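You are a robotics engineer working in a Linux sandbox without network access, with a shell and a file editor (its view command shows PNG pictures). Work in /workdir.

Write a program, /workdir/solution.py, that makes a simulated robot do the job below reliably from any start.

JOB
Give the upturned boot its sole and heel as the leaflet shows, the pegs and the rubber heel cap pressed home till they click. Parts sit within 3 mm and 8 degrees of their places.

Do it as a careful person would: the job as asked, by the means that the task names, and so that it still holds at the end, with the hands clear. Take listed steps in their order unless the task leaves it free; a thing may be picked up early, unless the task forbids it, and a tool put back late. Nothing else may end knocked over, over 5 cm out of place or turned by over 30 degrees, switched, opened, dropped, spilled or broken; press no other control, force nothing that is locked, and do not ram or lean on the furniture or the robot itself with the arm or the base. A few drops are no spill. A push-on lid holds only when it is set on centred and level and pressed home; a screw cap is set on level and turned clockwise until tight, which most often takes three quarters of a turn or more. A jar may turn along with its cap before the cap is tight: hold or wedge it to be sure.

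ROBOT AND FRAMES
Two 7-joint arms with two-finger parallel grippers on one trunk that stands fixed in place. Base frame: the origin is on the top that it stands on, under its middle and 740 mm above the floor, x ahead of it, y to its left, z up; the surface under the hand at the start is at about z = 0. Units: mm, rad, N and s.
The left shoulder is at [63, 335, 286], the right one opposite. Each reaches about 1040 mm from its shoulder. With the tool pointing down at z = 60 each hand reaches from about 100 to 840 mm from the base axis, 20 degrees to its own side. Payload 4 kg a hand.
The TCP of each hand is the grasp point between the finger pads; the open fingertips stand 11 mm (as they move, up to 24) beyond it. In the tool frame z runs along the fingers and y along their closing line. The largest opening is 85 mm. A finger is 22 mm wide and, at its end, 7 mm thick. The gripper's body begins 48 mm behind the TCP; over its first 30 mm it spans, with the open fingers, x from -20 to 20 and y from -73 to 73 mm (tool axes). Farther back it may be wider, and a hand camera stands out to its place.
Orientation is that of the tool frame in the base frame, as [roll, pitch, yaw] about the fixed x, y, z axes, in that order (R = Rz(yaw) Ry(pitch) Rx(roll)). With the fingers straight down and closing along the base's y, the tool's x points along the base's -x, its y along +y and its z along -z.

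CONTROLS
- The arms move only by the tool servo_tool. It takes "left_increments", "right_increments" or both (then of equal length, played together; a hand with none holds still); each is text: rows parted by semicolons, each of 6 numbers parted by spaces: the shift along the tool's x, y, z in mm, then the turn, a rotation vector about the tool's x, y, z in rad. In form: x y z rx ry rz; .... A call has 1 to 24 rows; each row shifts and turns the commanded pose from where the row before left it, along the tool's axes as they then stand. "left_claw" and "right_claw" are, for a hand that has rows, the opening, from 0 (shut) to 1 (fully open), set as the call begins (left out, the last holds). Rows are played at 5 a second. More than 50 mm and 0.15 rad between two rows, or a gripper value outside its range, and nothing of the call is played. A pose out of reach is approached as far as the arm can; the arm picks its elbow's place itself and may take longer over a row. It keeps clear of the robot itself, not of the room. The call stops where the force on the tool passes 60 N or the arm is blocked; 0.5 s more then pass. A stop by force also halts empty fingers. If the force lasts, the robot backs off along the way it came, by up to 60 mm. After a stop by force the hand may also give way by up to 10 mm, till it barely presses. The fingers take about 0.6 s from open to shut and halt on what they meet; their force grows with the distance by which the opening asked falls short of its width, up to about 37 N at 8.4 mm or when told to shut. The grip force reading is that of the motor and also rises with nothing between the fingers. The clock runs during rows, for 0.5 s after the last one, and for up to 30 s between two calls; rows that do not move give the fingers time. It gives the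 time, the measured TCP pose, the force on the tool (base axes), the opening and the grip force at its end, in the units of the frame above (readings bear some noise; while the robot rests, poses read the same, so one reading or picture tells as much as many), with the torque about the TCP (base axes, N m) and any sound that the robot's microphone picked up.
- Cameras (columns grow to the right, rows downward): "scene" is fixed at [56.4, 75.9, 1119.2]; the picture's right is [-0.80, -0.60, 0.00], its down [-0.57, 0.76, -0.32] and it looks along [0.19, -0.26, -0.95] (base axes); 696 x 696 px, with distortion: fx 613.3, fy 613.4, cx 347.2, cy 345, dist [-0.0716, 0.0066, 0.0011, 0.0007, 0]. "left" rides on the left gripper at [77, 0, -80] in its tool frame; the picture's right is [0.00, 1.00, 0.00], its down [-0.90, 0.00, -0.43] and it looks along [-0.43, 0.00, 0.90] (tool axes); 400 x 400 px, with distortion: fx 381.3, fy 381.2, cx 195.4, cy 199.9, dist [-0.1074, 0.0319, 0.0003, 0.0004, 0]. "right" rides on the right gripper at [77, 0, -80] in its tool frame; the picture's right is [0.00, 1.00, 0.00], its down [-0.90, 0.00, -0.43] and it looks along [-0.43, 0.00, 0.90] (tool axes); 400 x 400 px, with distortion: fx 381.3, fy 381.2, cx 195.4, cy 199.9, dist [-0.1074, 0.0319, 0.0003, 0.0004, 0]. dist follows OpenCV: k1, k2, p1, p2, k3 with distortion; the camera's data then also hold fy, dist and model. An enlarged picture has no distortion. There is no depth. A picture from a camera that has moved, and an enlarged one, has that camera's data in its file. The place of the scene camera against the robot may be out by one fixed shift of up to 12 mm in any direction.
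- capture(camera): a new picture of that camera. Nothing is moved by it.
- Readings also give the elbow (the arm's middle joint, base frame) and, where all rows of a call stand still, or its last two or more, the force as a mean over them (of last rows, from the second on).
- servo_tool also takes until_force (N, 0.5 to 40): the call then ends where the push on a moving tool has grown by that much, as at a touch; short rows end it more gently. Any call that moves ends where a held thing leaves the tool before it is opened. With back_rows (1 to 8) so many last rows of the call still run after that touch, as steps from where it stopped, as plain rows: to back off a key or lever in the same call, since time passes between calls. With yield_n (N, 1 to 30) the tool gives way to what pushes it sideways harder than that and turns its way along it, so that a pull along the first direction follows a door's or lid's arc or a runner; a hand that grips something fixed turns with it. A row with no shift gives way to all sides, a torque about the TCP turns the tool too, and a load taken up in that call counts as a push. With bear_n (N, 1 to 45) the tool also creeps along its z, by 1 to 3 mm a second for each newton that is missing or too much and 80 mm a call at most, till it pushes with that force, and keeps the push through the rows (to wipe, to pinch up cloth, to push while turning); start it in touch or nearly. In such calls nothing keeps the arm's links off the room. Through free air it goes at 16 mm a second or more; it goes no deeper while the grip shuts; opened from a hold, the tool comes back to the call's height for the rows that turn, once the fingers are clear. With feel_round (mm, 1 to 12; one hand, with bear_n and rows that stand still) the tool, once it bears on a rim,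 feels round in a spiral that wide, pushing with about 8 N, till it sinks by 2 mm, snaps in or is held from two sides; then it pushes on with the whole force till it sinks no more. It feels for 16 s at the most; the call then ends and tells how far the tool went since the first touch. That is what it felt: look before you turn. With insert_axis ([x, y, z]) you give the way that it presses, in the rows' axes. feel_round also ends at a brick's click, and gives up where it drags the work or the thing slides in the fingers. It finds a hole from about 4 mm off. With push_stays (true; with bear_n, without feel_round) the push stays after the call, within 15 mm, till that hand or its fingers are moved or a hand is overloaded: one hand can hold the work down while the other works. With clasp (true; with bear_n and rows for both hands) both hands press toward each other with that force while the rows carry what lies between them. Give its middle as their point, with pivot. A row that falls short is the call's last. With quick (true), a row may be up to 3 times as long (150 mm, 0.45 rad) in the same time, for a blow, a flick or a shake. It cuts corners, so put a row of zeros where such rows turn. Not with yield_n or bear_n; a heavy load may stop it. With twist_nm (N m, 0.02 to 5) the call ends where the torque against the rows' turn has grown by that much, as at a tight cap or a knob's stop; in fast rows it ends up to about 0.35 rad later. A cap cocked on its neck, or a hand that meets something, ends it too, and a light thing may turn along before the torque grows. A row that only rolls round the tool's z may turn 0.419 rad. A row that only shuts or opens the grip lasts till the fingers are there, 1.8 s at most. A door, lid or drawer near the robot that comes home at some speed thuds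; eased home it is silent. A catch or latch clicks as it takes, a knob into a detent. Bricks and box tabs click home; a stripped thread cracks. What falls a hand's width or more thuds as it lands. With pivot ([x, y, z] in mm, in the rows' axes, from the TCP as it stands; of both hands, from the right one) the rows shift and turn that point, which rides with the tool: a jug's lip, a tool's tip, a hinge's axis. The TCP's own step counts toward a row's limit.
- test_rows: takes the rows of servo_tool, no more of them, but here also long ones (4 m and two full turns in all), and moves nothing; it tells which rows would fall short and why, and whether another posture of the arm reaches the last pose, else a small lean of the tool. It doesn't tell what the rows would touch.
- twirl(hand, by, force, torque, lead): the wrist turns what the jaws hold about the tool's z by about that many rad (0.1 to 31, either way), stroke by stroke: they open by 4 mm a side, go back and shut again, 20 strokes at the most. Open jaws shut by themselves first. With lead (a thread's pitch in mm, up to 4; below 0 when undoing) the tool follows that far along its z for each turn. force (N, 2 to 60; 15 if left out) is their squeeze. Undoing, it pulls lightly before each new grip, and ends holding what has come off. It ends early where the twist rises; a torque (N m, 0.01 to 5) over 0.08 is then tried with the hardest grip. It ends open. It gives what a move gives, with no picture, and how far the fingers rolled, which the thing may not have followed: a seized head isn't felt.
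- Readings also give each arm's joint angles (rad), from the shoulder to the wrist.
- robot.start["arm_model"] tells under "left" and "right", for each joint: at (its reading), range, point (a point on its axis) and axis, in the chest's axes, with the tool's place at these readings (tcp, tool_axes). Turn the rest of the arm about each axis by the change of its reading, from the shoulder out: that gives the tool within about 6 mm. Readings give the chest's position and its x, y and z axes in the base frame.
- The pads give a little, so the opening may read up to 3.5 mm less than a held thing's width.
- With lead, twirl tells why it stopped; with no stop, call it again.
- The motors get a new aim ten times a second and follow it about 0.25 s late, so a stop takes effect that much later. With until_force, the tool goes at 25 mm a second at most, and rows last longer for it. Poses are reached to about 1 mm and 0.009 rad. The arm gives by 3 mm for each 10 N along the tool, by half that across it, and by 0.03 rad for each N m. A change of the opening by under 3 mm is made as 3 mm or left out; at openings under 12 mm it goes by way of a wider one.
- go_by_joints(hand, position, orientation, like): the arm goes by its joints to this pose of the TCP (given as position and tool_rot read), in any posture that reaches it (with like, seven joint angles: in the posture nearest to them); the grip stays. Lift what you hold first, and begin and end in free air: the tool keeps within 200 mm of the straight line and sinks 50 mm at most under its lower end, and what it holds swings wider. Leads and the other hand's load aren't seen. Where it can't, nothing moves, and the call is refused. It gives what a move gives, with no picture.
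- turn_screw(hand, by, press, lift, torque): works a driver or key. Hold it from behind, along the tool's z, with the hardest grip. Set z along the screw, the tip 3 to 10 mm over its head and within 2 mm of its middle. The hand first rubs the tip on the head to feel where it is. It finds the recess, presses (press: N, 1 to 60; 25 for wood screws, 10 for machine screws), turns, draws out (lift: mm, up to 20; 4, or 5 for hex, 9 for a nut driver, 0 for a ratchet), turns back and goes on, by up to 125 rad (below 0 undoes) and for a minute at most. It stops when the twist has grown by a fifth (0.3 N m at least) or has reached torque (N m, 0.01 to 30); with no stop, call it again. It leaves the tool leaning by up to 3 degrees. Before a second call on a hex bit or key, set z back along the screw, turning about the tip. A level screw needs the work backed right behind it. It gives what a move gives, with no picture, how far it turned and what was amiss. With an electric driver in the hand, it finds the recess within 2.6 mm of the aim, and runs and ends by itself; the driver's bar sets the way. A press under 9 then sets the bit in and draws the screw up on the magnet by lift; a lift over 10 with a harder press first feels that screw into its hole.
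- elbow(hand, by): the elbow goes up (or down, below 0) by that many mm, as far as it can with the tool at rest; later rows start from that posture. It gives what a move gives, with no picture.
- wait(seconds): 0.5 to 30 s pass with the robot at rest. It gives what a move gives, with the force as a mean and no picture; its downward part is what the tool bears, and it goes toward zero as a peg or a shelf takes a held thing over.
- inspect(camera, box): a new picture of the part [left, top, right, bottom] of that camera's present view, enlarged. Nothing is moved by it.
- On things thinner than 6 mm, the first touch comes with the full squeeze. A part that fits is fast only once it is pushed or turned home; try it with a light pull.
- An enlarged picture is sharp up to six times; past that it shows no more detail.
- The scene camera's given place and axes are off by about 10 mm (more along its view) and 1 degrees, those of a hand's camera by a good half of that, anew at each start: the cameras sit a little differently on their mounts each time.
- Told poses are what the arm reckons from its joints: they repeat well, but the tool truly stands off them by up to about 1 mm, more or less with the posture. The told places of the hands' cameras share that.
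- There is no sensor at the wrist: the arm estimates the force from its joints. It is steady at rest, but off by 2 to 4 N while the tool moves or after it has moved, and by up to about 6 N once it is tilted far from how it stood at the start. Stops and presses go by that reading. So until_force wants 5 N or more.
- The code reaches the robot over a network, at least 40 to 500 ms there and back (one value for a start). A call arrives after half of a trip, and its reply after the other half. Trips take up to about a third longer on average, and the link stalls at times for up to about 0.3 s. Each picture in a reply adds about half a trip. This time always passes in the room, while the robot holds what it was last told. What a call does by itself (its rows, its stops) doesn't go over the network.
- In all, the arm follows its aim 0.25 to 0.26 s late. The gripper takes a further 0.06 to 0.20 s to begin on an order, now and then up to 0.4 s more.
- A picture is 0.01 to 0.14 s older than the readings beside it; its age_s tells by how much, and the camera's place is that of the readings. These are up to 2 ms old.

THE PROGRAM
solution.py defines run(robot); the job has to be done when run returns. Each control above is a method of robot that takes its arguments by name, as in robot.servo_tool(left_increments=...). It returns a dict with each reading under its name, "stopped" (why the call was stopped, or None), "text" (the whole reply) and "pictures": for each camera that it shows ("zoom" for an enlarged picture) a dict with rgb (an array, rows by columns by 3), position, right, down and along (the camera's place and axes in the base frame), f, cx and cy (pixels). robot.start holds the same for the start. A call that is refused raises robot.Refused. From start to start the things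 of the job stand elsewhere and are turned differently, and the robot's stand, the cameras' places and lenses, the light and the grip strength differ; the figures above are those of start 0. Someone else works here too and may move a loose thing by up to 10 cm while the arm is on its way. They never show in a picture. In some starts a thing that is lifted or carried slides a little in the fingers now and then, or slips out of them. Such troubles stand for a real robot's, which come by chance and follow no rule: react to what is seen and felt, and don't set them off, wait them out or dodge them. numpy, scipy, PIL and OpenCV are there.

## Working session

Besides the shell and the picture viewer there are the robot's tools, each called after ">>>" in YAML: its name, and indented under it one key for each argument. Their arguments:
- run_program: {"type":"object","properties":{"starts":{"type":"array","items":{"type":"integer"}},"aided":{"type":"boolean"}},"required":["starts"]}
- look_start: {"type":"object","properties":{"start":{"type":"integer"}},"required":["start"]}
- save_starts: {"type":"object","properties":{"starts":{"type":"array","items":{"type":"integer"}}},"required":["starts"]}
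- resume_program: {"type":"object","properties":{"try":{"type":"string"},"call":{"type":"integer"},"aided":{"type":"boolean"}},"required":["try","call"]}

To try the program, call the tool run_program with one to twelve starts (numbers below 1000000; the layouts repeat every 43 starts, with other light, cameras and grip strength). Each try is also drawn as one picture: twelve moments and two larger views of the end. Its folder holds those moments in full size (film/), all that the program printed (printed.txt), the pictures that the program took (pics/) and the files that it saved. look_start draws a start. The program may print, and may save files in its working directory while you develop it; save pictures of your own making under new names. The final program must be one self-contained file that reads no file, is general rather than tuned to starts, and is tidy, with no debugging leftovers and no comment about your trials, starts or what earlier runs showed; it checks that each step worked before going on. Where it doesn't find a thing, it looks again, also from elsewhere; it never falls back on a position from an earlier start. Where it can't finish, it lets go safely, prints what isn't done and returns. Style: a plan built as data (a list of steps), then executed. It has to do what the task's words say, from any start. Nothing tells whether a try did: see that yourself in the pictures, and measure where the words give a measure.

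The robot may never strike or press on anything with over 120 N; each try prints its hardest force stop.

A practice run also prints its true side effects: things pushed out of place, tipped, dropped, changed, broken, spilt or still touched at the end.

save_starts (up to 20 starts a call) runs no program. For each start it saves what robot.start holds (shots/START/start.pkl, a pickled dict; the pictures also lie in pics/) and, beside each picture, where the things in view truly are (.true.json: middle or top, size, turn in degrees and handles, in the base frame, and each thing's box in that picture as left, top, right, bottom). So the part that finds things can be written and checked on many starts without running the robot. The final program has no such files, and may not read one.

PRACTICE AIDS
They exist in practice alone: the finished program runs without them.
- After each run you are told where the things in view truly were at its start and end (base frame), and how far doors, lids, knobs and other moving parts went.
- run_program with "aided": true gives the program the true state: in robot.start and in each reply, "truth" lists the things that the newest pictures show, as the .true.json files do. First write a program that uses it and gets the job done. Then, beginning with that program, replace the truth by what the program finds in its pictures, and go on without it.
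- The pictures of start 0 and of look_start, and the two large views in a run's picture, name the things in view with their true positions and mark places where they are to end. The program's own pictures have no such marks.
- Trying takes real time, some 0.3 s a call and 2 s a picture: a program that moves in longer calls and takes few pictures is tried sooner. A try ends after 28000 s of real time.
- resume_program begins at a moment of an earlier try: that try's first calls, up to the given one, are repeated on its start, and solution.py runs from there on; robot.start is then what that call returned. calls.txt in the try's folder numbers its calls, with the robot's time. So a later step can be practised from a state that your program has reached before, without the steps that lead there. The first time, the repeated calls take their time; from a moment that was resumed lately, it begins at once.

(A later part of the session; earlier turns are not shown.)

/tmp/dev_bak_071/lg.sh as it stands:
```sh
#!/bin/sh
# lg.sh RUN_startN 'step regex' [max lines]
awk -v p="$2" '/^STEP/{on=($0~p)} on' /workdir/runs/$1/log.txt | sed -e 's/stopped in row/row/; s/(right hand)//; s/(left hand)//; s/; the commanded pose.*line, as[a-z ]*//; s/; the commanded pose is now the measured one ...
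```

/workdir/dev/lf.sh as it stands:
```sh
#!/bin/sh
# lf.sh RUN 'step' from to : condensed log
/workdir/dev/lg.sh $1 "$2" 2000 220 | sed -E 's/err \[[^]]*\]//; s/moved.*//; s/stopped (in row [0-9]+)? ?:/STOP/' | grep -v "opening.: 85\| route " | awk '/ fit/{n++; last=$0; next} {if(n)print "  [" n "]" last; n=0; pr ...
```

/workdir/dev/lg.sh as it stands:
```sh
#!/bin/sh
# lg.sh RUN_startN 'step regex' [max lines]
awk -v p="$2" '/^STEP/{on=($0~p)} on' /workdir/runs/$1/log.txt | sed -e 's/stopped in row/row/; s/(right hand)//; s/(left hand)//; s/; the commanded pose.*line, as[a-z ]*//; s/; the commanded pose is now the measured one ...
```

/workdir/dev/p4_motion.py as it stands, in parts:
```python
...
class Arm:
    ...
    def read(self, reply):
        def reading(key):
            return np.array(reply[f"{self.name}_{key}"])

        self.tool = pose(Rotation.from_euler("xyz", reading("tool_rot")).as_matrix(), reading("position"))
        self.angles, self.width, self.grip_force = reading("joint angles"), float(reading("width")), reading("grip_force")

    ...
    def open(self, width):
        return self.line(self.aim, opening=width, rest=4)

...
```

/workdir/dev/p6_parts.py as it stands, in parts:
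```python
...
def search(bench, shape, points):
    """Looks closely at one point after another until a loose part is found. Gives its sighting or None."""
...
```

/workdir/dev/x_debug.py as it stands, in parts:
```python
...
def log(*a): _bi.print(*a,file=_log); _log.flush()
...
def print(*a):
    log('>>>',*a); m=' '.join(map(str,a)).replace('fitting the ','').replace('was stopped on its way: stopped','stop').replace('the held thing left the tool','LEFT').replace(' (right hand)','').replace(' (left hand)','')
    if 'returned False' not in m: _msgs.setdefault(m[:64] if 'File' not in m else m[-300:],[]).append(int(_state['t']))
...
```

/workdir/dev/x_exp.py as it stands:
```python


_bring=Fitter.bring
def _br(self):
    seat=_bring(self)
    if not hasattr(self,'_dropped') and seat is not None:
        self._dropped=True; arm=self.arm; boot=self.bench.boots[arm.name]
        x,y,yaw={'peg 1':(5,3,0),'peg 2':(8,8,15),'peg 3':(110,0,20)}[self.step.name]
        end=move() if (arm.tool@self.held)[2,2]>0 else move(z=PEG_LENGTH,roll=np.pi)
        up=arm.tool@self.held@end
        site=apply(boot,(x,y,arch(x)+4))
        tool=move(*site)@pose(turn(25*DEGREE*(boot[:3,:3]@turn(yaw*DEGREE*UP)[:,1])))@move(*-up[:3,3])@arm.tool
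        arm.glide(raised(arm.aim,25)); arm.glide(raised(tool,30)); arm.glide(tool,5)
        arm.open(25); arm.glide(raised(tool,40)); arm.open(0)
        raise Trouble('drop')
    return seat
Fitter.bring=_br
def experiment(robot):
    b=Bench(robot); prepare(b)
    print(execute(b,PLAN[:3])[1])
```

>>> run_program:
  starts: [205,182,174,168,171,186]
  aided: true

```text
start 205: the program ran to its end; ended at 852 s after 387 calls; force stops 0; side effects: none; picture: runs/100_start205/film.png
truly, at the start (base frame, mm): leather midsole middle [195.0, 142.0, 9.0], turned -131.0 degrees; rubber outsole middle [-137.0, 183.0, 18.0], turned 46.0 degrees; brown heel lift middle [494.0, -118.0, 19.0], turned -51.0 degrees; cream heel lift middle [387.0, 14.0, 19.0], turned -51.0 degrees; red heel lift middle [441.0, -53.0, 19.0], turned -51.0 degrees; steel shank middle [310.0, -50.0, 19.0], turned -51.0 degrees; cork filler middle [364.0, -116.0, 19.0], turned -51.0 degrees; beech peg middle [139.0, -99.0, 21.0], turned -44.0 degrees; beech peg middle [168.0, -127.0, 21.0], turned -44.0 degrees; beech peg middle [197.0, -155.0, 21.0], turned -44.0 degrees; rubber heel cap middle [416.0, -182.0, 21.0], turned -51.0 degrees; leaflet middle [263.0, 358.0, 133.0], turned -44.0 degrees; heel board middle [399.0, -87.0, 9.0], turned -51.0 degrees; peg block middle [168.0, -127.0, 8.0], turned -44.0 degrees
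truly, at the end (base frame, mm): leather midsole middle [195.0, 142.0, 9.0], turned -131.0 degrees; rubber outsole middle [-137.0, 183.0, 18.0], turned 46.0 degrees; brown heel lift middle [494.0, -118.0, 19.0], turned -51.0 degrees; cream heel lift middle [387.0, 14.0, 19.0], turned -51.0 degrees; red heel lift middle [441.0, -53.0, 19.0], turned -51.0 degrees; steel shank middle [310.0, -50.0, 19.0], turned -51.0 degrees; cork filler middle [364.0, -116.0, 19.0], turned -51.0 degrees; beech peg middle [79.0, -3.0, 3.0], turned -148.0 degrees; beech peg middle [71.0, 78.0, 152.0], turned -74.0 degrees; beech peg middle [148.0, -30.0, 3.0], turned -63.0 degrees; rubber heel cap middle [416.0, -182.0, 21.0], turned -51.0 degrees; peg block middle [164.0, -135.0, 8.0], turned -32.0 degrees; heel board middle [399.0, -87.0, 9.0], turned -51.0 degrees; leaflet middle [263.0, 358.0, 133.0], turned -44.0 degrees; sole board middle [-123.0, 192.0, 14.0], turned -28.0 degrees
FAILED: ['peg 2', 'peg 3']
peg 1: drop @95 | peg 1: press @97x2 | peg 1: probe [1.4 0. ] @175 | peg 2: drop @244 | peg 2: press @245x11 | peg 2: it does not lie where it was seen @287 | peg 2: drag_out @330x10 | peg 2: no hand could take it where it lay @354x10 | MOVED peg block [ -4. -10.   0.] @367 | peg 3: drag_out @815x12 | peg 3: no hand could take it where it lay @815x12

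start 182: the program ran to its end; ended at 4254 s after 1402 calls; force stops 0; side effects: none; picture: runs/100_start182/film.png
truly, at the start (base frame, mm): leather midsole middle [298.0, 253.0, 5.0], turned -6.0 degrees; rubber outsole middle [216.0, 486.0, 15.0], turned -94.0 degrees; brown heel lift middle [429.0, -189.0, 19.0], turned -84.0 degrees; cream heel lift middle [411.0, -21.0, 19.0], turned -84.0 degrees; red heel lift middle [420.0, -106.0, 19.0], turned -84.0 degrees; steel shank middle [312.0, -33.0, 19.0], turned -84.0 degrees; cork filler middle [321.0, -117.0, 19.0], turned -84.0 degrees; beech peg middle [141.0, 20.0, 21.0], turned -112.0 degrees; beech peg middle [126.0, -17.0, 21.0], turned -112.0 degrees; beech peg middle [111.0, -54.0, 21.0], turned -112.0 degrees; rubber heel cap middle [330.0, -201.0, 21.0], turned -84.0 degrees; leaflet middle [589.0, 158.0, 133.0], turned -90.0 degrees; heel board middle [366.0, -112.0, 9.0], turned -84.0 degrees; peg block middle [126.0, -17.0, 8.0], turned -112.0 degrees
truly, at the end (base frame, mm): leather midsole middle [298.0, 253.0, 5.0], turned -6.0 degrees; rubber outsole middle [216.0, 486.0, 15.0], turned -94.0 degrees; red heel lift middle [420.0, -106.0, 19.0], turned -84.0 degrees; steel shank middle [312.0, -33.0, 19.0], turned -84.0 degrees; cork filler middle [321.0, -117.0, 19.0], turned -84.0 degrees; beech peg middle [45.0, -47.0, 3.0], turned -118.0 degrees; rubber heel cap middle [330.0, -201.0, 21.0], turned -84.0 degrees; peg block middle [125.0, -17.0, 8.0], turned -112.0 degrees; heel board middle [366.0, -112.0, 9.0], turned -84.0 degrees; spindle middle [346.0, -756.0, 24.0], turned -90.0 degrees; spindle board middle [302.0, -765.0, 13.0], turned -90.0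 degrees; link plate middle [285.0, -835.0, 20.0], turned 0.0 degrees; wedge middle [97.0, -720.0, 20.0], turned -90.0 degrees
FAILED: ['peg 3']
peg 1: drop @156 | peg 1: press @157 | peg 2: drop @234 | peg 2: press @236x2 | peg 3: it was not found @737x9 | refused @1880x8 | peg 3: the right hand did not get where it was sent @1886 | peg 3: the right arm took another posture than was planned @3616 | peg 3: drag_out @4227 | peg 3: no hand could take it where it lay @4251

start 174: the program ran to its end; ended at 1687 s after 811 calls; force stops 0; side effects: none; picture: runs/100_start174/film.png
truly, at the start (base frame, mm): leather midsole middle [176.0, 141.0, 10.0], turned -127.0 degrees; rubber outsole middle [415.0, -115.0, 6.0], turned -104.0 degrees; brown heel lift middle [469.0, -479.0, 19.0], turned -81.0 degrees; cream heel lift middle [443.0, -312.0, 19.0], turned -81.0 degrees; red heel lift middle [456.0, -396.0, 19.0], turned -81.0 degrees; steel shank middle [345.0, -328.0, 19.0], turned -81.0 degrees; cork filler middle [358.0, -412.0, 19.0], turned -81.0 degrees; beech peg middle [219.0, -342.0, 21.0], turned -74.0 degrees; beech peg middle [230.0, -381.0, 21.0], turned -74.0 degrees; beech peg middle [241.0, -419.0, 21.0], turned -74.0 degrees; rubber heel cap middle [371.0, -496.0, 21.0], turned -81.0 degrees; heel board middle [402.0, -405.0, 9.0], turned -81.0 degrees; leaflet middle [647.0, -154.0, 133.0], turned -89.0 degrees; peg block middle [230.0, -381.0, 8.0], turned -74.0 degrees
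truly, at the end (base frame, mm): leather midsole middle [176.0, 141.0, 10.0], turned -127.0 degrees; rubber outsole middle [415.0, -115.0, 6.0], turned -104.0 degrees; brown heel lift middle [469.0, -479.0, 19.0], turned -81.0 degrees; cream heel lift middle [443.0, -312.0, 19.0], turned -81.0 degrees; red heel lift middle [456.0, -396.0, 19.0], turned -81.0 degrees; steel shank middle [345.0, -328.0, 19.0], turned -81.0 degrees; cork filler middle [357.0, -412.0, 19.0], turned -81.0 degrees; beech peg middle [329.0, -95.0, 152.0], turned -135.0 degrees; beech peg middle [305.0, -96.0, 152.0], turned -16.0 degrees; beech peg middle [316.0, -76.0, 152.0], turned -106.0 degrees; sole board middle [314.0, 136.0, 14.0], turned -92.0 degrees; leaflet middle [647.0, -154.0, 133.0], turned -89.0 degrees; peg block middle [230.0, -381.0, 8.0], turned -74.0 degrees; heel board middle [402.0, -405.0, 9.0], turned -81.0 degrees
FAILED: []
peg 1: drop @158 | peg 1: press @160 | peg 2: drop @238 | peg 2: press @240x12 | peg 2: it does not lie where it was seen @579 | peg 2: set_down @706 | peg 3: the fingers met something on their way down @874 | peg 3: press @876x15 | peg 3: drop @973 | peg 3: set_down @1099x4 | refused @1327x3

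start 168: the program ran to its end; ended at 716 s after 345 calls; force stops 0; side effects: none; picture: runs/100_start168/film.png
truly, at the start (base frame, mm): leather midsole middle [429.0, 346.0, 12.0], turned 7.0 degrees; rubber outsole middle [293.0, 496.0, 17.0], turned 96.0 degrees; brown heel lift middle [453.0, -211.0, 19.0], turned -88.0 degrees; cream heel lift middle [448.0, -41.0, 19.0], turned -88.0 degrees; red heel lift middle [450.0, -127.0, 19.0], turned -88.0 degrees; steel shank middle [348.0, -46.0, 19.0], turned -88.0 degrees; cork filler middle [351.0, -130.0, 19.0], turned -88.0 degrees; beech peg middle [244.0, -14.0, 21.0], turned -83.0 degrees; beech peg middle [249.0, -54.0, 21.0], turned -83.0 degrees; rubber heel cap middle [353.0, -215.0, 21.0], turned -88.0 degrees; heel board middle [396.0, -129.0, 9.0], turned -88.0 degrees; peg block middle [249.0, -54.0, 8.0], turned -83.0 degrees; leaflet middle [646.0, 161.0, 133.0], turned -90.0 degrees
truly, at the end (base frame, mm): leather midsole middle [429.0, 346.0, 12.0], turned 7.0 degrees; rubber outsole middle [293.0, 496.0, 17.0], turned 96.0 degrees; brown heel lift middle [453.0, -211.0, 19.0], turned -88.0 degrees; cream heel lift middle [448.0, -41.0, 19.0], turned -88.0 degrees; red heel lift middle [450.0, -127.0, 19.0], turned -88.0 degrees; steel shank middle [348.0, -46.0, 19.0], turned -88.0 degrees; cork filler middle [351.0, -130.0, 19.0], turned -88.0 degrees; beech peg middle [305.0, 204.0, 152.0], turned -89.0 degrees; beech peg middle [317.0, 226.0, 152.0], turned 17.0 degrees; beech peg middle [329.0, 204.0, 152.0], turned -44.0 degrees; rubber heel cap middle [353.0, -215.0, 21.0], turned -88.0 degrees; sole board middle [386.0, 432.0, 14.0], turned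 -80.0 degrees; leaflet middle [646.0, 161.0, 133.0], turned -90.0 degrees; peg block middle [249.0, -53.0, 8.0], turned -83.0 degrees; heel board middle [396.0, -129.0, 9.0], turned -88.0 degrees
FAILED: []
peg 1: drop @152 | peg 1: press @153x7 | peg 1: probe [-0.7  1.2] @215 | peg 1: the fingers met something on their way down @333 | peg 2: drop @442 | peg 2: press @444 | peg 3: drop @535 | peg 3: press @537x2 | refused @668

start 171: the program ran to its end; ended at 1410 s after 570 calls; force stops 0; side effects: none; picture: runs/100_start171/film.png
truly, at the start (base frame, mm): leather midsole middle [327.0, 120.0, 12.0], turned 5.0 degrees; rubber outsole middle [228.0, 279.0, 12.0], turned -6.0 degrees; brown heel lift middle [478.0, -323.0, 19.0], turned -92.0 degrees; cream heel lift middle [485.0, -154.0, 19.0], turned -92.0 degrees; red heel lift middle [481.0, -239.0, 19.0], turned -92.0 degrees; steel shank middle [385.0, -151.0, 19.0], turned -92.0 degrees; cork filler middle [382.0, -236.0, 19.0], turned -92.0 degrees; rubber heel cap middle [378.0, -320.0, 21.0], turned -92.0 degrees; leaflet middle [646.0, 6.0, 133.0], turned -88.0 degrees; heel board middle [427.0, -238.0, 9.0], turned -92.0 degrees; peg block middle [178.0, -197.0, 8.0], turned -79.0 degrees
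truly, at the end (base frame, mm): leather midsole middle [327.0, 120.0, 12.0], turned 5.0 degrees; rubber outsole middle [229.0, 280.0, 12.0], turned -5.0 degrees; brown heel lift middle [478.0, -323.0, 19.0], turned -92.0 degrees; cream heel lift middle [485.0, -154.0, 19.0], turned -92.0 degrees; red heel lift middle [481.0, -239.0, 19.0], turned -92.0 degrees; steel shank middle [385.0, -151.0, 19.0], turned -92.0 degrees; cork filler middle [382.0, -236.0, 19.0], turned -92.0 degrees; beech peg middle [317.0, 77.0, 152.0], turned 135.0 degrees; rubber heel cap middle [378.0, -320.0, 21.0], turned -92.0 degrees; sole board middle [347.0, 281.0, 14.0], turned -74.0 degrees; leaflet middle [646.0, 6.0, 133.0], turned -88.0 degrees; peg block middle [178.0, -197.0, 8.0], turned -79.0 degrees; heel board middle [427.0, -238.0, 9.0], turned -92.0 degrees
FAILED: ['peg 2']
peg 1: drop @181 | peg 1: press @183 | peg 2: drop @283 | peg 2: press @285x17 | peg 2: the left arm stop: LEFT; the commanded pose is now the me @349 | peg 2: set_down @455 | peg 2: it was not seen in the hand @538x2 | refused @675x4 | peg 2: the fingers met something on their way down @1016 | peg 3: the left arm stop: LEFT; the commanded pose is now the me @1303 | peg 3: press @1305x2

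start 186: the program ran to its end; ended at 3016 s after 1111 calls; force stops 0; side effects: none; picture: runs/100_start186/film.png
truly, at the start (base frame, mm): leather midsole middle [369.0, 301.0, 11.0], turned 97.0 degrees; rubber outsole middle [99.0, 146.0, 7.0], turned -38.0 degrees; brown heel lift middle [402.0, -380.0, 19.0], turned -92.0 degrees; cream heel lift middle [409.0, -211.0, 19.0], turned -92.0 degrees; red heel lift middle [406.0, -296.0, 19.0], turned -92.0 degrees; steel shank middle [310.0, -208.0, 19.0], turned -92.0 degrees; cork filler middle [306.0, -293.0, 19.0], turned -92.0 degrees; beech peg middle [205.0, -214.0, 21.0], turned -105.0 degrees; beech peg middle [194.0, -253.0, 21.0], turned -105.0 degrees; beech peg middle [184.0, -291.0, 21.0], turned -105.0 degrees; rubber heel cap middle [302.0, -377.0, 21.0], turned -92.0 degrees; leaflet middle [571.0, 81.0, 133.0], turned -94.0 degrees; heel board middle [351.0, -295.0, 9.0], turned -92.0 degrees
truly, at the end (base frame, mm): leather midsole middle [369.0, 301.0, 11.0], turned 97.0 degrees; rubber outsole middle [99.0, 146.0, 7.0], turned -38.0 degrees; brown heel lift middle [402.0, -380.0, 19.0], turned -92.0 degrees; cream heel lift middle [409.0, -211.0, 19.0], turned -92.0 degrees; red heel lift middle [406.0, -296.0, 19.0], turned -92.0 degrees; steel shank middle [310.0, -208.0, 19.0], turned -92.0 degrees; cork filler middle [306.0, -293.0, 19.0], turned -92.0 degrees; beech peg middle [255.0, 54.0, 152.0], turned -101.0 degrees; beech peg middle [280.0, 54.0, 152.0], turned 17.0 degrees; rubber heel cap middle [302.0, -377.0, 21.0], turned -92.0 degrees; peg block middle [195.0, -253.0, 8.0], turned -105.0 degrees
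FAILED: ['peg 3']
peg 1: drop @196 | peg 1: press @198 | peg 2: drop @285 | peg 2: press @287x10 | refused @336x14 | peg 2: set_down @435x2 | peg 2: the pegs did not find the holes @639x2 | peg 3: the fingers met something on their way down @936 | peg 3: press @938x11 | MOVED leaflet [ 8. -2.  0.] @1048 | peg 3: the fingers did not close on it @1062x4 | peg 3: drag_out @1177 | peg 3: no hand could take it where it lay @1177 | MOVED leaflet [ 2. -1.  0.] @1310 | peg 3: it was not found @1786x2 | peg 3: it does not lie where it was seen @2284x2 | peg 3: the left arm took another posture than was planned @2691 | peg 3: the right arm took another posture than was planned @3015
```

```bash
cd /workdir; dev/lf.sh 100_start174 'peg 2' 18 140 | grep -v " reach \|o85\|u15 $\|u20 $" | cut -c1-140
```

```text
 FORCED DROP at (220.50 -345.90 130.20 | -179.74 -0.69 -73.57)
>>> peg 2: drop
>>> peg 2: press
 [14] fit65 PEG p[41, 42] (329.31 -96.27 134.85 | -0.35 4.93 -90.11) sup 0.16 
 [2] fit67 PEG p[43] (202.31 -298.76 -0.25 | -0.09 -0.24 36.00) sup 0.24 
 [2] fit69 PEG_BLOCK p[46] (230.87 -381.71 -0.55 | -0.05 0.46 105.99) sup 0.99 
 [2] fit71 PEG p[48] (201.89 -291.06 -3.35 | 179.62 89.66 -47.52) sup 0.96 
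 TRUTH [190.0, -278.0, 3.0] y-137 t90 [305.0, -96.0, 152.0] y-16 t1 [527.0, -328.0, 3.0] y-71 t90 | found [ 190. -279. 2
 grip left (-21.64 -0.00 5.31 | 0.00 80.00 0.00) pitch -10 cost 0.0 side 1 cpu 1.0
 l line t296 #133 [ 203. -292.9 70.5] w15.2/0 F[-0. -1. 1.] o15.0 
 [1] fit72 PEG p[48, 49] (199.94 -289.56 -1.36 | 0.24 88.93 133.25) sup 0.83 
 l line t301 #136 [ 196.6 -286. 22.3] w15.2/1 F[-1. 1. 4.] u8 row 14 : FORCE
 l line t302 #137 [ 197. -286.4 22.2] w15.2/0 F[-2. 3. 8.] 
 l line t308 #138 [ 197. -286.4 22.2] w6.0/4 F[ 1. -2. 7.] o0.0 
 l line t310 #139 [ 197. -286.4 67.2] w6.0/3 F[ 1. -2. -1.] 
 [1] fit73 PEG p[50] (198.77 -288.24 41.67 | -2.00 88.80 131.36) sup 1.00 
 [3] fit76 PEG p[51] (329.86 -96.73 185.84 | 179.60 0.40 -135.21) sup 0.55 
 l line t326 #145 [346.8 -78.5 178.6] w5.6/3 F[-0. 1. 3.] u10 
 l line t328 #146 [346.8 -78.5 168.6] w6.0/4 F[-1. -0. 6.] u8 
 depth 6.1
 l line t329 #147 [346.8 -78.5 169.4] w6.0/3 F[-1. -0. 4.] 
 l line t330 #148 [346.8 -78.5 169.4] w14.8/0 F[-0. -1. 3.] o15.0 heard: thud
 l line t332 #149 [346.8 -78.5 214.4] w14.8/0 F[-2. 1. 1.] 
>>> peg 2: press
 [14] fit90 PEG p[52, 53] (329.19 -96.37 135.43 | 0.19 0.92 -90.08) sup 0.12 
>>> peg 2: attempt returned False
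>>> peg 2: press
 [14] fit104 PEG p[54, 55] (329.85 -96.15 134.65 | 1.34 4.01 -90.03) sup 0.18 
 [2] fit106 PEG p[56] (336.68 -66.97 145.21 | 179.27 89.63 -5.22) sup 0.27 
 [2] fit108 PEG_BLOCK p[58] (231.17 -381.56 -0.66 | -0.71 1.00 106.42) sup 1.00 
 [2] fit110 PEG p[61] (522.27 -83.99 1.36 | 0.08 89.17 50.49) sup 0.94 
 [15] fit125 PEG p[61, 62] (522.48 -83.61 0.91 | 6.53 63.87 60.30) sup 0.43 
 TRUTH [533.0, -70.0, 3.0] y140 t90 [305.0, -96.0, 152.0] y-16 t1 [527.0, -328.0, 3.0] y-71 t90 | found [533. -70. 2.] s
 grip right (-20.68 0.00 -4.37 | 0.00 -45.00 180.00) pitch 45 cost 0.0 side 1 cpu 0.4
 r line t405 #178 [ 498.7 -111.9 65.6] w14.8/0 F[-0. 1. 2.] o15.0 
 [1] fit126 PEG p[61, 62, 63] (522.26 -83.70 1.94 | 1.57 89.83 51.90) sup 0.67 
 r line t411 #181 [519.4 -87.1 21.1] w14.8/0 F[-2. 0. 2.] u8 row 16 : FORCE
 r line t412 #182 [517.9 -88.9 21.2] w14.8/0 F[-4. -0. 8.] 
 r line t413 #183 [517.9 -88.9 21.2] w6.0/22 F[-3. -2. 10.] o0.0 
 r line t415 #184 [517.9 -88.9 66.2] w6.0/22 F[-0. 1. -0.] 
 [1] fit127 PEG p[64] (521.68 -83.28 42.93 | -24.29 89.68 26.60) sup 0.81 
 [1] fit128 PEG p[65] (329.25 -96.53 195.75 | 179.32 0.45 -135.12) sup 1.00 
 r line t428 #191 [345.9 -80.5 188.4] w6.0/22 F[ 0. -2. -4.] u10 
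 r line t430 #192 [345.9 -80.5 178.4] w6.0/23 F[ 1. -0. -2.] u8 row 7 : FORCE
 depth 2.3
 r line t431 #193 [345.9 -80.5 183.1] w6.0/22 F[ 1. -0. -1.] 
 r line t432 #194 [345.9 -80.5 183.1] w14.8/0 F[ 1. -1. -3.] o15.0 heard: thud
 r line t434 #195 [345.9 -80.5 228.1] w14.8/0 F[ 1. 0. -4.] 
>>> peg 2: press
 [14] fit142 PEG p[66, 67] (329.52 -96.76 134.72 | 2.52 -0.16 -90.01) sup 0.12 
>>> peg 2: attempt returned False
>>> peg 2: press
 [14] fit156 PEG p[68, 69] (329.88 -96.69 134.81 | 3.77 1.48 -89.96) sup 0.14 
 [3] fit159 PEG p[70] (296.12 -66.89 145.17 | -177.75 89.78 -175.03) sup 0.20 
 [2] fit161 PEG_BLOCK p[72] (231.10 -381.53 -0.52 | -0.84 0.68 106.23) sup 1.00 
 [2] fit163 PEG p[74] (415.59 -101.24 8.68 | 0.90 88.94 39.19) sup 1.00 
 [1] fit164 PEG p[74, 75] (415.91 -101.13 10.48 | 179.75 84.11 -141.77) sup 0.99 
 TRUTH [429.0, -90.0, 10.0] y127 t84 [305.0, -96.0, 152.0] y-16 t1 [527.0, -328.0, 3.0] y-71 t90 | found [429. -90. 9.] 
 grip right (-22.38 0.00 29.40 | 180.00 -70.00 -0.00) pitch -20 cost 0.0 side 1 cpu 0.9
 r line t480 #217 [456. -69.3 70.2] w15.2/0 F[ 1. -0. -3.] o15.0 
 [1] fit165 PEG p[74, 75, 76] (415.58 -101.19 10.63 | 179.73 84.70 -141.80) sup 0.99 
 r line t486 #220 [440.1 -81.7 26.2] w15.2/0 F[-0. -1. -1.] u8 row 14 : FORCE
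 r line t486 #221 [441.9 -80.3 28.4] w15.2/0 F[-2. -2. 6.] 
 r line t488 #222 [441.9 -80.3 28.4] w6.0/22 F[ 2. -1. 3.] o0.0 
 r line t490 #223 [441.9 -80.3 73.4] w6.0/23 F[ 2. -0. -4.] 
 [1] fit166 PEG p[77] (414.53 -102.56 52.56 | 176.87 84.39 -143.27) sup 1.00 
 [3] fit169 PEG p[78] (329.55 -97.42 162.57 | 0.16 -0.10 165.09) sup 0.00 
 r line t504 #229 [ 352.7 -102. 178.3] w6.0/23 F[-1. 0. -2.] u10 
 r line t506 #230 [ 352.7 -102. 168.3] w6.0/22 F[-1. 1. 0.] u8 row 7 : FORCE
 depth 2.8
 r line t507 #231 [ 352.7 -102. 172.4] w6.0/23 F[-2. 1. 1.] 
 r line t509 #232 [ 352.7 -102. 172.4] w14.8/0 F[-1. 1. 0.] o15.0 
 r line t510 #233 [ 352.7 -102. 217.4] w14.8/0 F[-1. 1. -3.] 
>>> peg 2: press
 [14] fit183 PEG p[79, 80] (329.45 -96.89 134.88 | 0.86 -2.91 -90.03) sup 0.14 
>>> peg 2: attempt returned False
>>> peg 2: press
 [14] fit197 PEG p[81, 82] (329.49 -96.60 134.36 | -2.03 -0.27 -90.00) sup 0.20 
 [3] fit200 PEG p[83] (298.11 -76.04 142.84 | -0.29 88.76 19.31) sup 0.31 
 [2] fit202 PEG_BLOCK p[85] (231.20 -381.52 -0.50 | -0.92 0.73 106.26) sup 1.00 
```

```bash
cd /workdir; python3 - <<'E'
import glob,re,os
import numpy as np
for f in sorted(glob.glob('runs/*/log.txt')):
    if int(f[5:8])<45: continue
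    L=open(f).read().split('\n'); grip=None
    for i,l in enumerate(L):
        if l.startswith('  grip'): grip=l
        if 'quick' in l and grip and 'quick' not in L[i-1]:
            m=re.search(r'\((.*?) \| (.*?)\) pitch (\S+)',grip); ang=[float(x) for x in m.group(2).split()]
            if abs(ang[1])<30 and abs(abs(ang[0])-180)<35: continue
            out=[]
            for x in L[i:i+2]:
                if 'quick' in x: out.append(re.search(r'w\S+ F\[.*?\]',x).group(0).replace('.','').replace('  ',' ')+(' SNAP' if 'snap' in x else '')+(' LEFT' if 'left the' in x else ''))
            d=[x for x in L[i-3:i] if 'depth' in x]
            print(f[5:-8],l[2],'pos',m.group(1).split()[2],'pitch',m.group(3),d[-1].strip() if d else '',*out)
E
```

```text
066_start21 l pos 5.25 pitch 0 depth 3.5 w61/26 F[ 6 -6 13] SNAP
066_start38 l pos 5.25 pitch 0 depth 3.0 w59/41 F[ 4 2 19] SNAP
066_start38 l pos 5.25 pitch 0 depth 4.4 w59/41 F[ 5 -1 13] SNAP
066_start39 r pos 38.87 pitch 45 depth 2.4 w59/42 F[ 1 3 10] SNAP
066_start40 l pos 5.10 pitch -20 depth 1.7 w60/37 F[ 3 -4 20] SNAP
067_start21 l pos 5.25 pitch 0 depth 2.8 w61/26 F[ 3 -3 17] SNAP
067_start21 l pos 5.19 pitch 10 depth 4.2 w61/26 F[ 6 -4 13] SNAP
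067_start38 l pos 29.25 pitch 0 depth 2.4 w59/41 F[ 4 -4 17] SNAP
067_start38 l pos 5.25 pitch 0 depth 4.4 w56/8 F[-0 4 9] w56/8 F[-2 4 9]
067_start38 l pos 5.25 pitch 0 depth 4.1 w59/41 F[ 4 1 18] SNAP
067_start39 l pos 5.25 pitch 0 depth 3.2 w59/42 F[ 6 -1 18] SNAP
067_start39 l pos 29.25 pitch 0 depth 2.2 w59/42 F[11 3 18] SNAP
067_start40 l pos 5.25 pitch 0 depth 1.7 w60/37 F[ 6 -2 21] SNAP
067_start40 l pos 5.25 pitch 0 depth 2.4 w60/37 F[10 -3 19] SNAP
067_start42 l pos 5.19 pitch 10 depth 3.5 w59/42 F[ 0 -5 17] SNAP
067_start42 l pos 29.25 pitch 0 depth 3.9 w59/41 F[ 3 -6 15] SNAP
075_start132 l pos 40.69 pitch -32 depth 3.4 w57/41 F[ 2 -1 18] SNAP
075_start140 r pos 40.69 pitch -32 depth 2.7 w61/26 F[ 1 0 14] SNAP
083_start142 l pos 5.25 pitch 0 depth 2.8 w56/39 F[ 5 -5 20] SNAP
084_start146 l pos 5.25 pitch 0 depth 3.6 w60/22 F[ 9 1 14]
085_start146 r pos 5.31 pitch 10 depth 1.9 w60/22 F[ 6 5 13]
087_start146 l pos 5.25 pitch 0 depth 2.7 w56/22 F[ 6 -1 9] SNAP
087_start146 l pos 5.10 pitch -20 depth 6.0 w60/10 F[ 4 -6 10]
087_start146 r pos 29.40 pitch -20 depth 5.7 w60/22 F[ 4 4 12]
089_start156 l pos 40.69 pitch -32 depth 2.9 w60/26 F[-2 -3 18] SNAP
095_start169 l pos -4.37 pitch 45 depth 3.8 w55/33 F[-2 -4 14] SNAP
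095_start170 r pos 40.69 pitch -32 depth 3.0 w54/36 F[ 4 3 17] SNAP
095_start170 r pos 40.69 pitch -32 depth 3.5 w54/36 F[ 3 2 15] SNAP
095_start170 r pos 40.69 pitch -32 depth 2.2 w61/36 F[ 3 4 19] SNAP
095_start171 l pos 29.19 pitch -10 depth 2.1 w59/28 F[-0 -3 19] SNAP
095_start175 l pos 40.69 pitch -32 depth 3.7 w55/29 F[-0 1 16] SNAP
096_start172 l pos 5.31 pitch -10 depth 3.3 w58/41 F[-3 -5 8] SNAP
096_start183 r pos 40.69 pitch -32 depth 2.3 w55/35 F[ 0 1 15] SNAP
096_start185 l pos 40.69 pitch -32 depth 3.4 w55/26 F[ 2 -2 17] SNAP
096_start205 l pos -4.37 pitch 45 depth 2.2 w60/23 F[-1 -2 10] w60/23 F[-1 -3 17]
096_start205 l pos 29.19 pitch -10 depth 3.2 w60/23 F[ 1 -9 17] w60/23 F[ -1 -12 19] SNAP
098_start165 l pos 5.10 pitch 20 depth 5.0 w60/8 F[-1 -1 10] w60/8 F[ 1 -3 18]
098_start165 l pos 29.25 pitch 0 depth 2.9 w60/27 F[ 1 1 15] SNAP
098_start170 r pos 5.25 pitch 0 depth 2.2 w61/36 F[ 7 7 20] SNAP
098_start170 r pos 40.69 pitch -32 depth 3.3 w61/36 F[ 3 3 15] SNAP
098_start175 r pos 40.69 pitch -32 depth 2.5 w59/29 F[ 0 0 16] SNAP
099_start170 r pos 29.25 pitch 0 depth 2.7 w61/36 F[ 6 8 19] SNAP
099_start170 r pos 29.19 pitch -10 depth 5.3 w54/6 F[ 4 4 10] w54/6 F[ 5 5 20]
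099_start170 r pos 40.69 pitch -32 depth 2.1 w61/36 F[ 0 3 20] SNAP
099_start175 r pos 40.69 pitch -32 depth 3.1 w59/30 F[ 4 0 16] SNAP
099_start175 l pos 29.25 pitch 0 depth 1.7 w59/29 F[ 7 -7 17] SNAP
099_start205 l pos 5.31 pitch -10 depth 3.5 w60/22 F[-0 -6 12] w60/23 F[ -0 -10 24]
099_start205 l pos 29.19 pitch 10 depth 3.5 w60/22 F[ 4 -4 12] w60/23 F[ 4 -6 13]
099_start205 l pos 29.19 pitch -10 depth 3.2 w60/22 F[-0 -5 11] w60/22 F[ 1 -8 20]
099_start205 l pos 29.40 pitch -20 depth 2.3 w60/23 F[ 1 -5 12] w60/23 F[ 3 -7 24]
099_start205 l pos 29.40 pitch 20 depth 7.4 w60/23 F[ 3 -5 12] w60/22 F[ 6 -8 20]
```

```bash
cd /workdir; ls; ls dev; wc -l dev/p[0-8]_*.py; cat build.sh
```

```text
__pycache__
build.sh
dev
log.txt
pics
runs
shots
solution.py
start0
tmp_montage.py
base0.py
boot17.pkl
colstat.py
dv.py
dv2.py
ed.py
fit1.py
fit2.py
fit3.py
fit4.py
fix17.npy
fix17left.npy
fix17right.npy
handview.py
holes17.npy
holes17left.npy
holes17right.npy
k0.py
kin1.py
kin2.py
lf.sh
lg.sh
lib.py
mont.py
off.py
old1
ortho_scene.py
p1_geometry.py
p2_shapes.py
p3_vision.py
p4_motion.py
p5_job.py
p6_parts.py
p7_steps.py
p8_run.py
ref.py
refit.py
replay.py
sl.sh
t.py
t1.py
t2.py
t3.py
t33.py
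t33b.py
t4.py
t5.py
t6.py
t7.py
t8.py
t_blk.py
truth.py
v0.py
vd.py
which
x_debug.py
x_drop.py
x_exp.py
   101 dev/p1_geometry.py
   139 dev/p2_shapes.py
   284 dev/p3_vision.py
   398 dev/p4_motion.py
   153 dev/p5_job.py
   176 dev/p6_parts.py
   679 dev/p7_steps.py
    52 dev/p8_run.py
  1982 total
#!/bin/sh
# build.sh [final|exp]
cd /workdir
case "$1" in
final) cat dev/p[0-8]_*.py > solution.py;;
drop) cat dev/p[0-8]_*.py dev/x_drop.py dev/x_debug.py > solution.py;;
exp) cat dev/p[0-8]_*.py dev/x_exp.py dev/x_debug.py > solution.py;;
*) cat dev/p[0-8]_*.py dev/x_debug.py > solution.py;;
esac
python3 -m py_compile solution.py && wc -l solution.py
```

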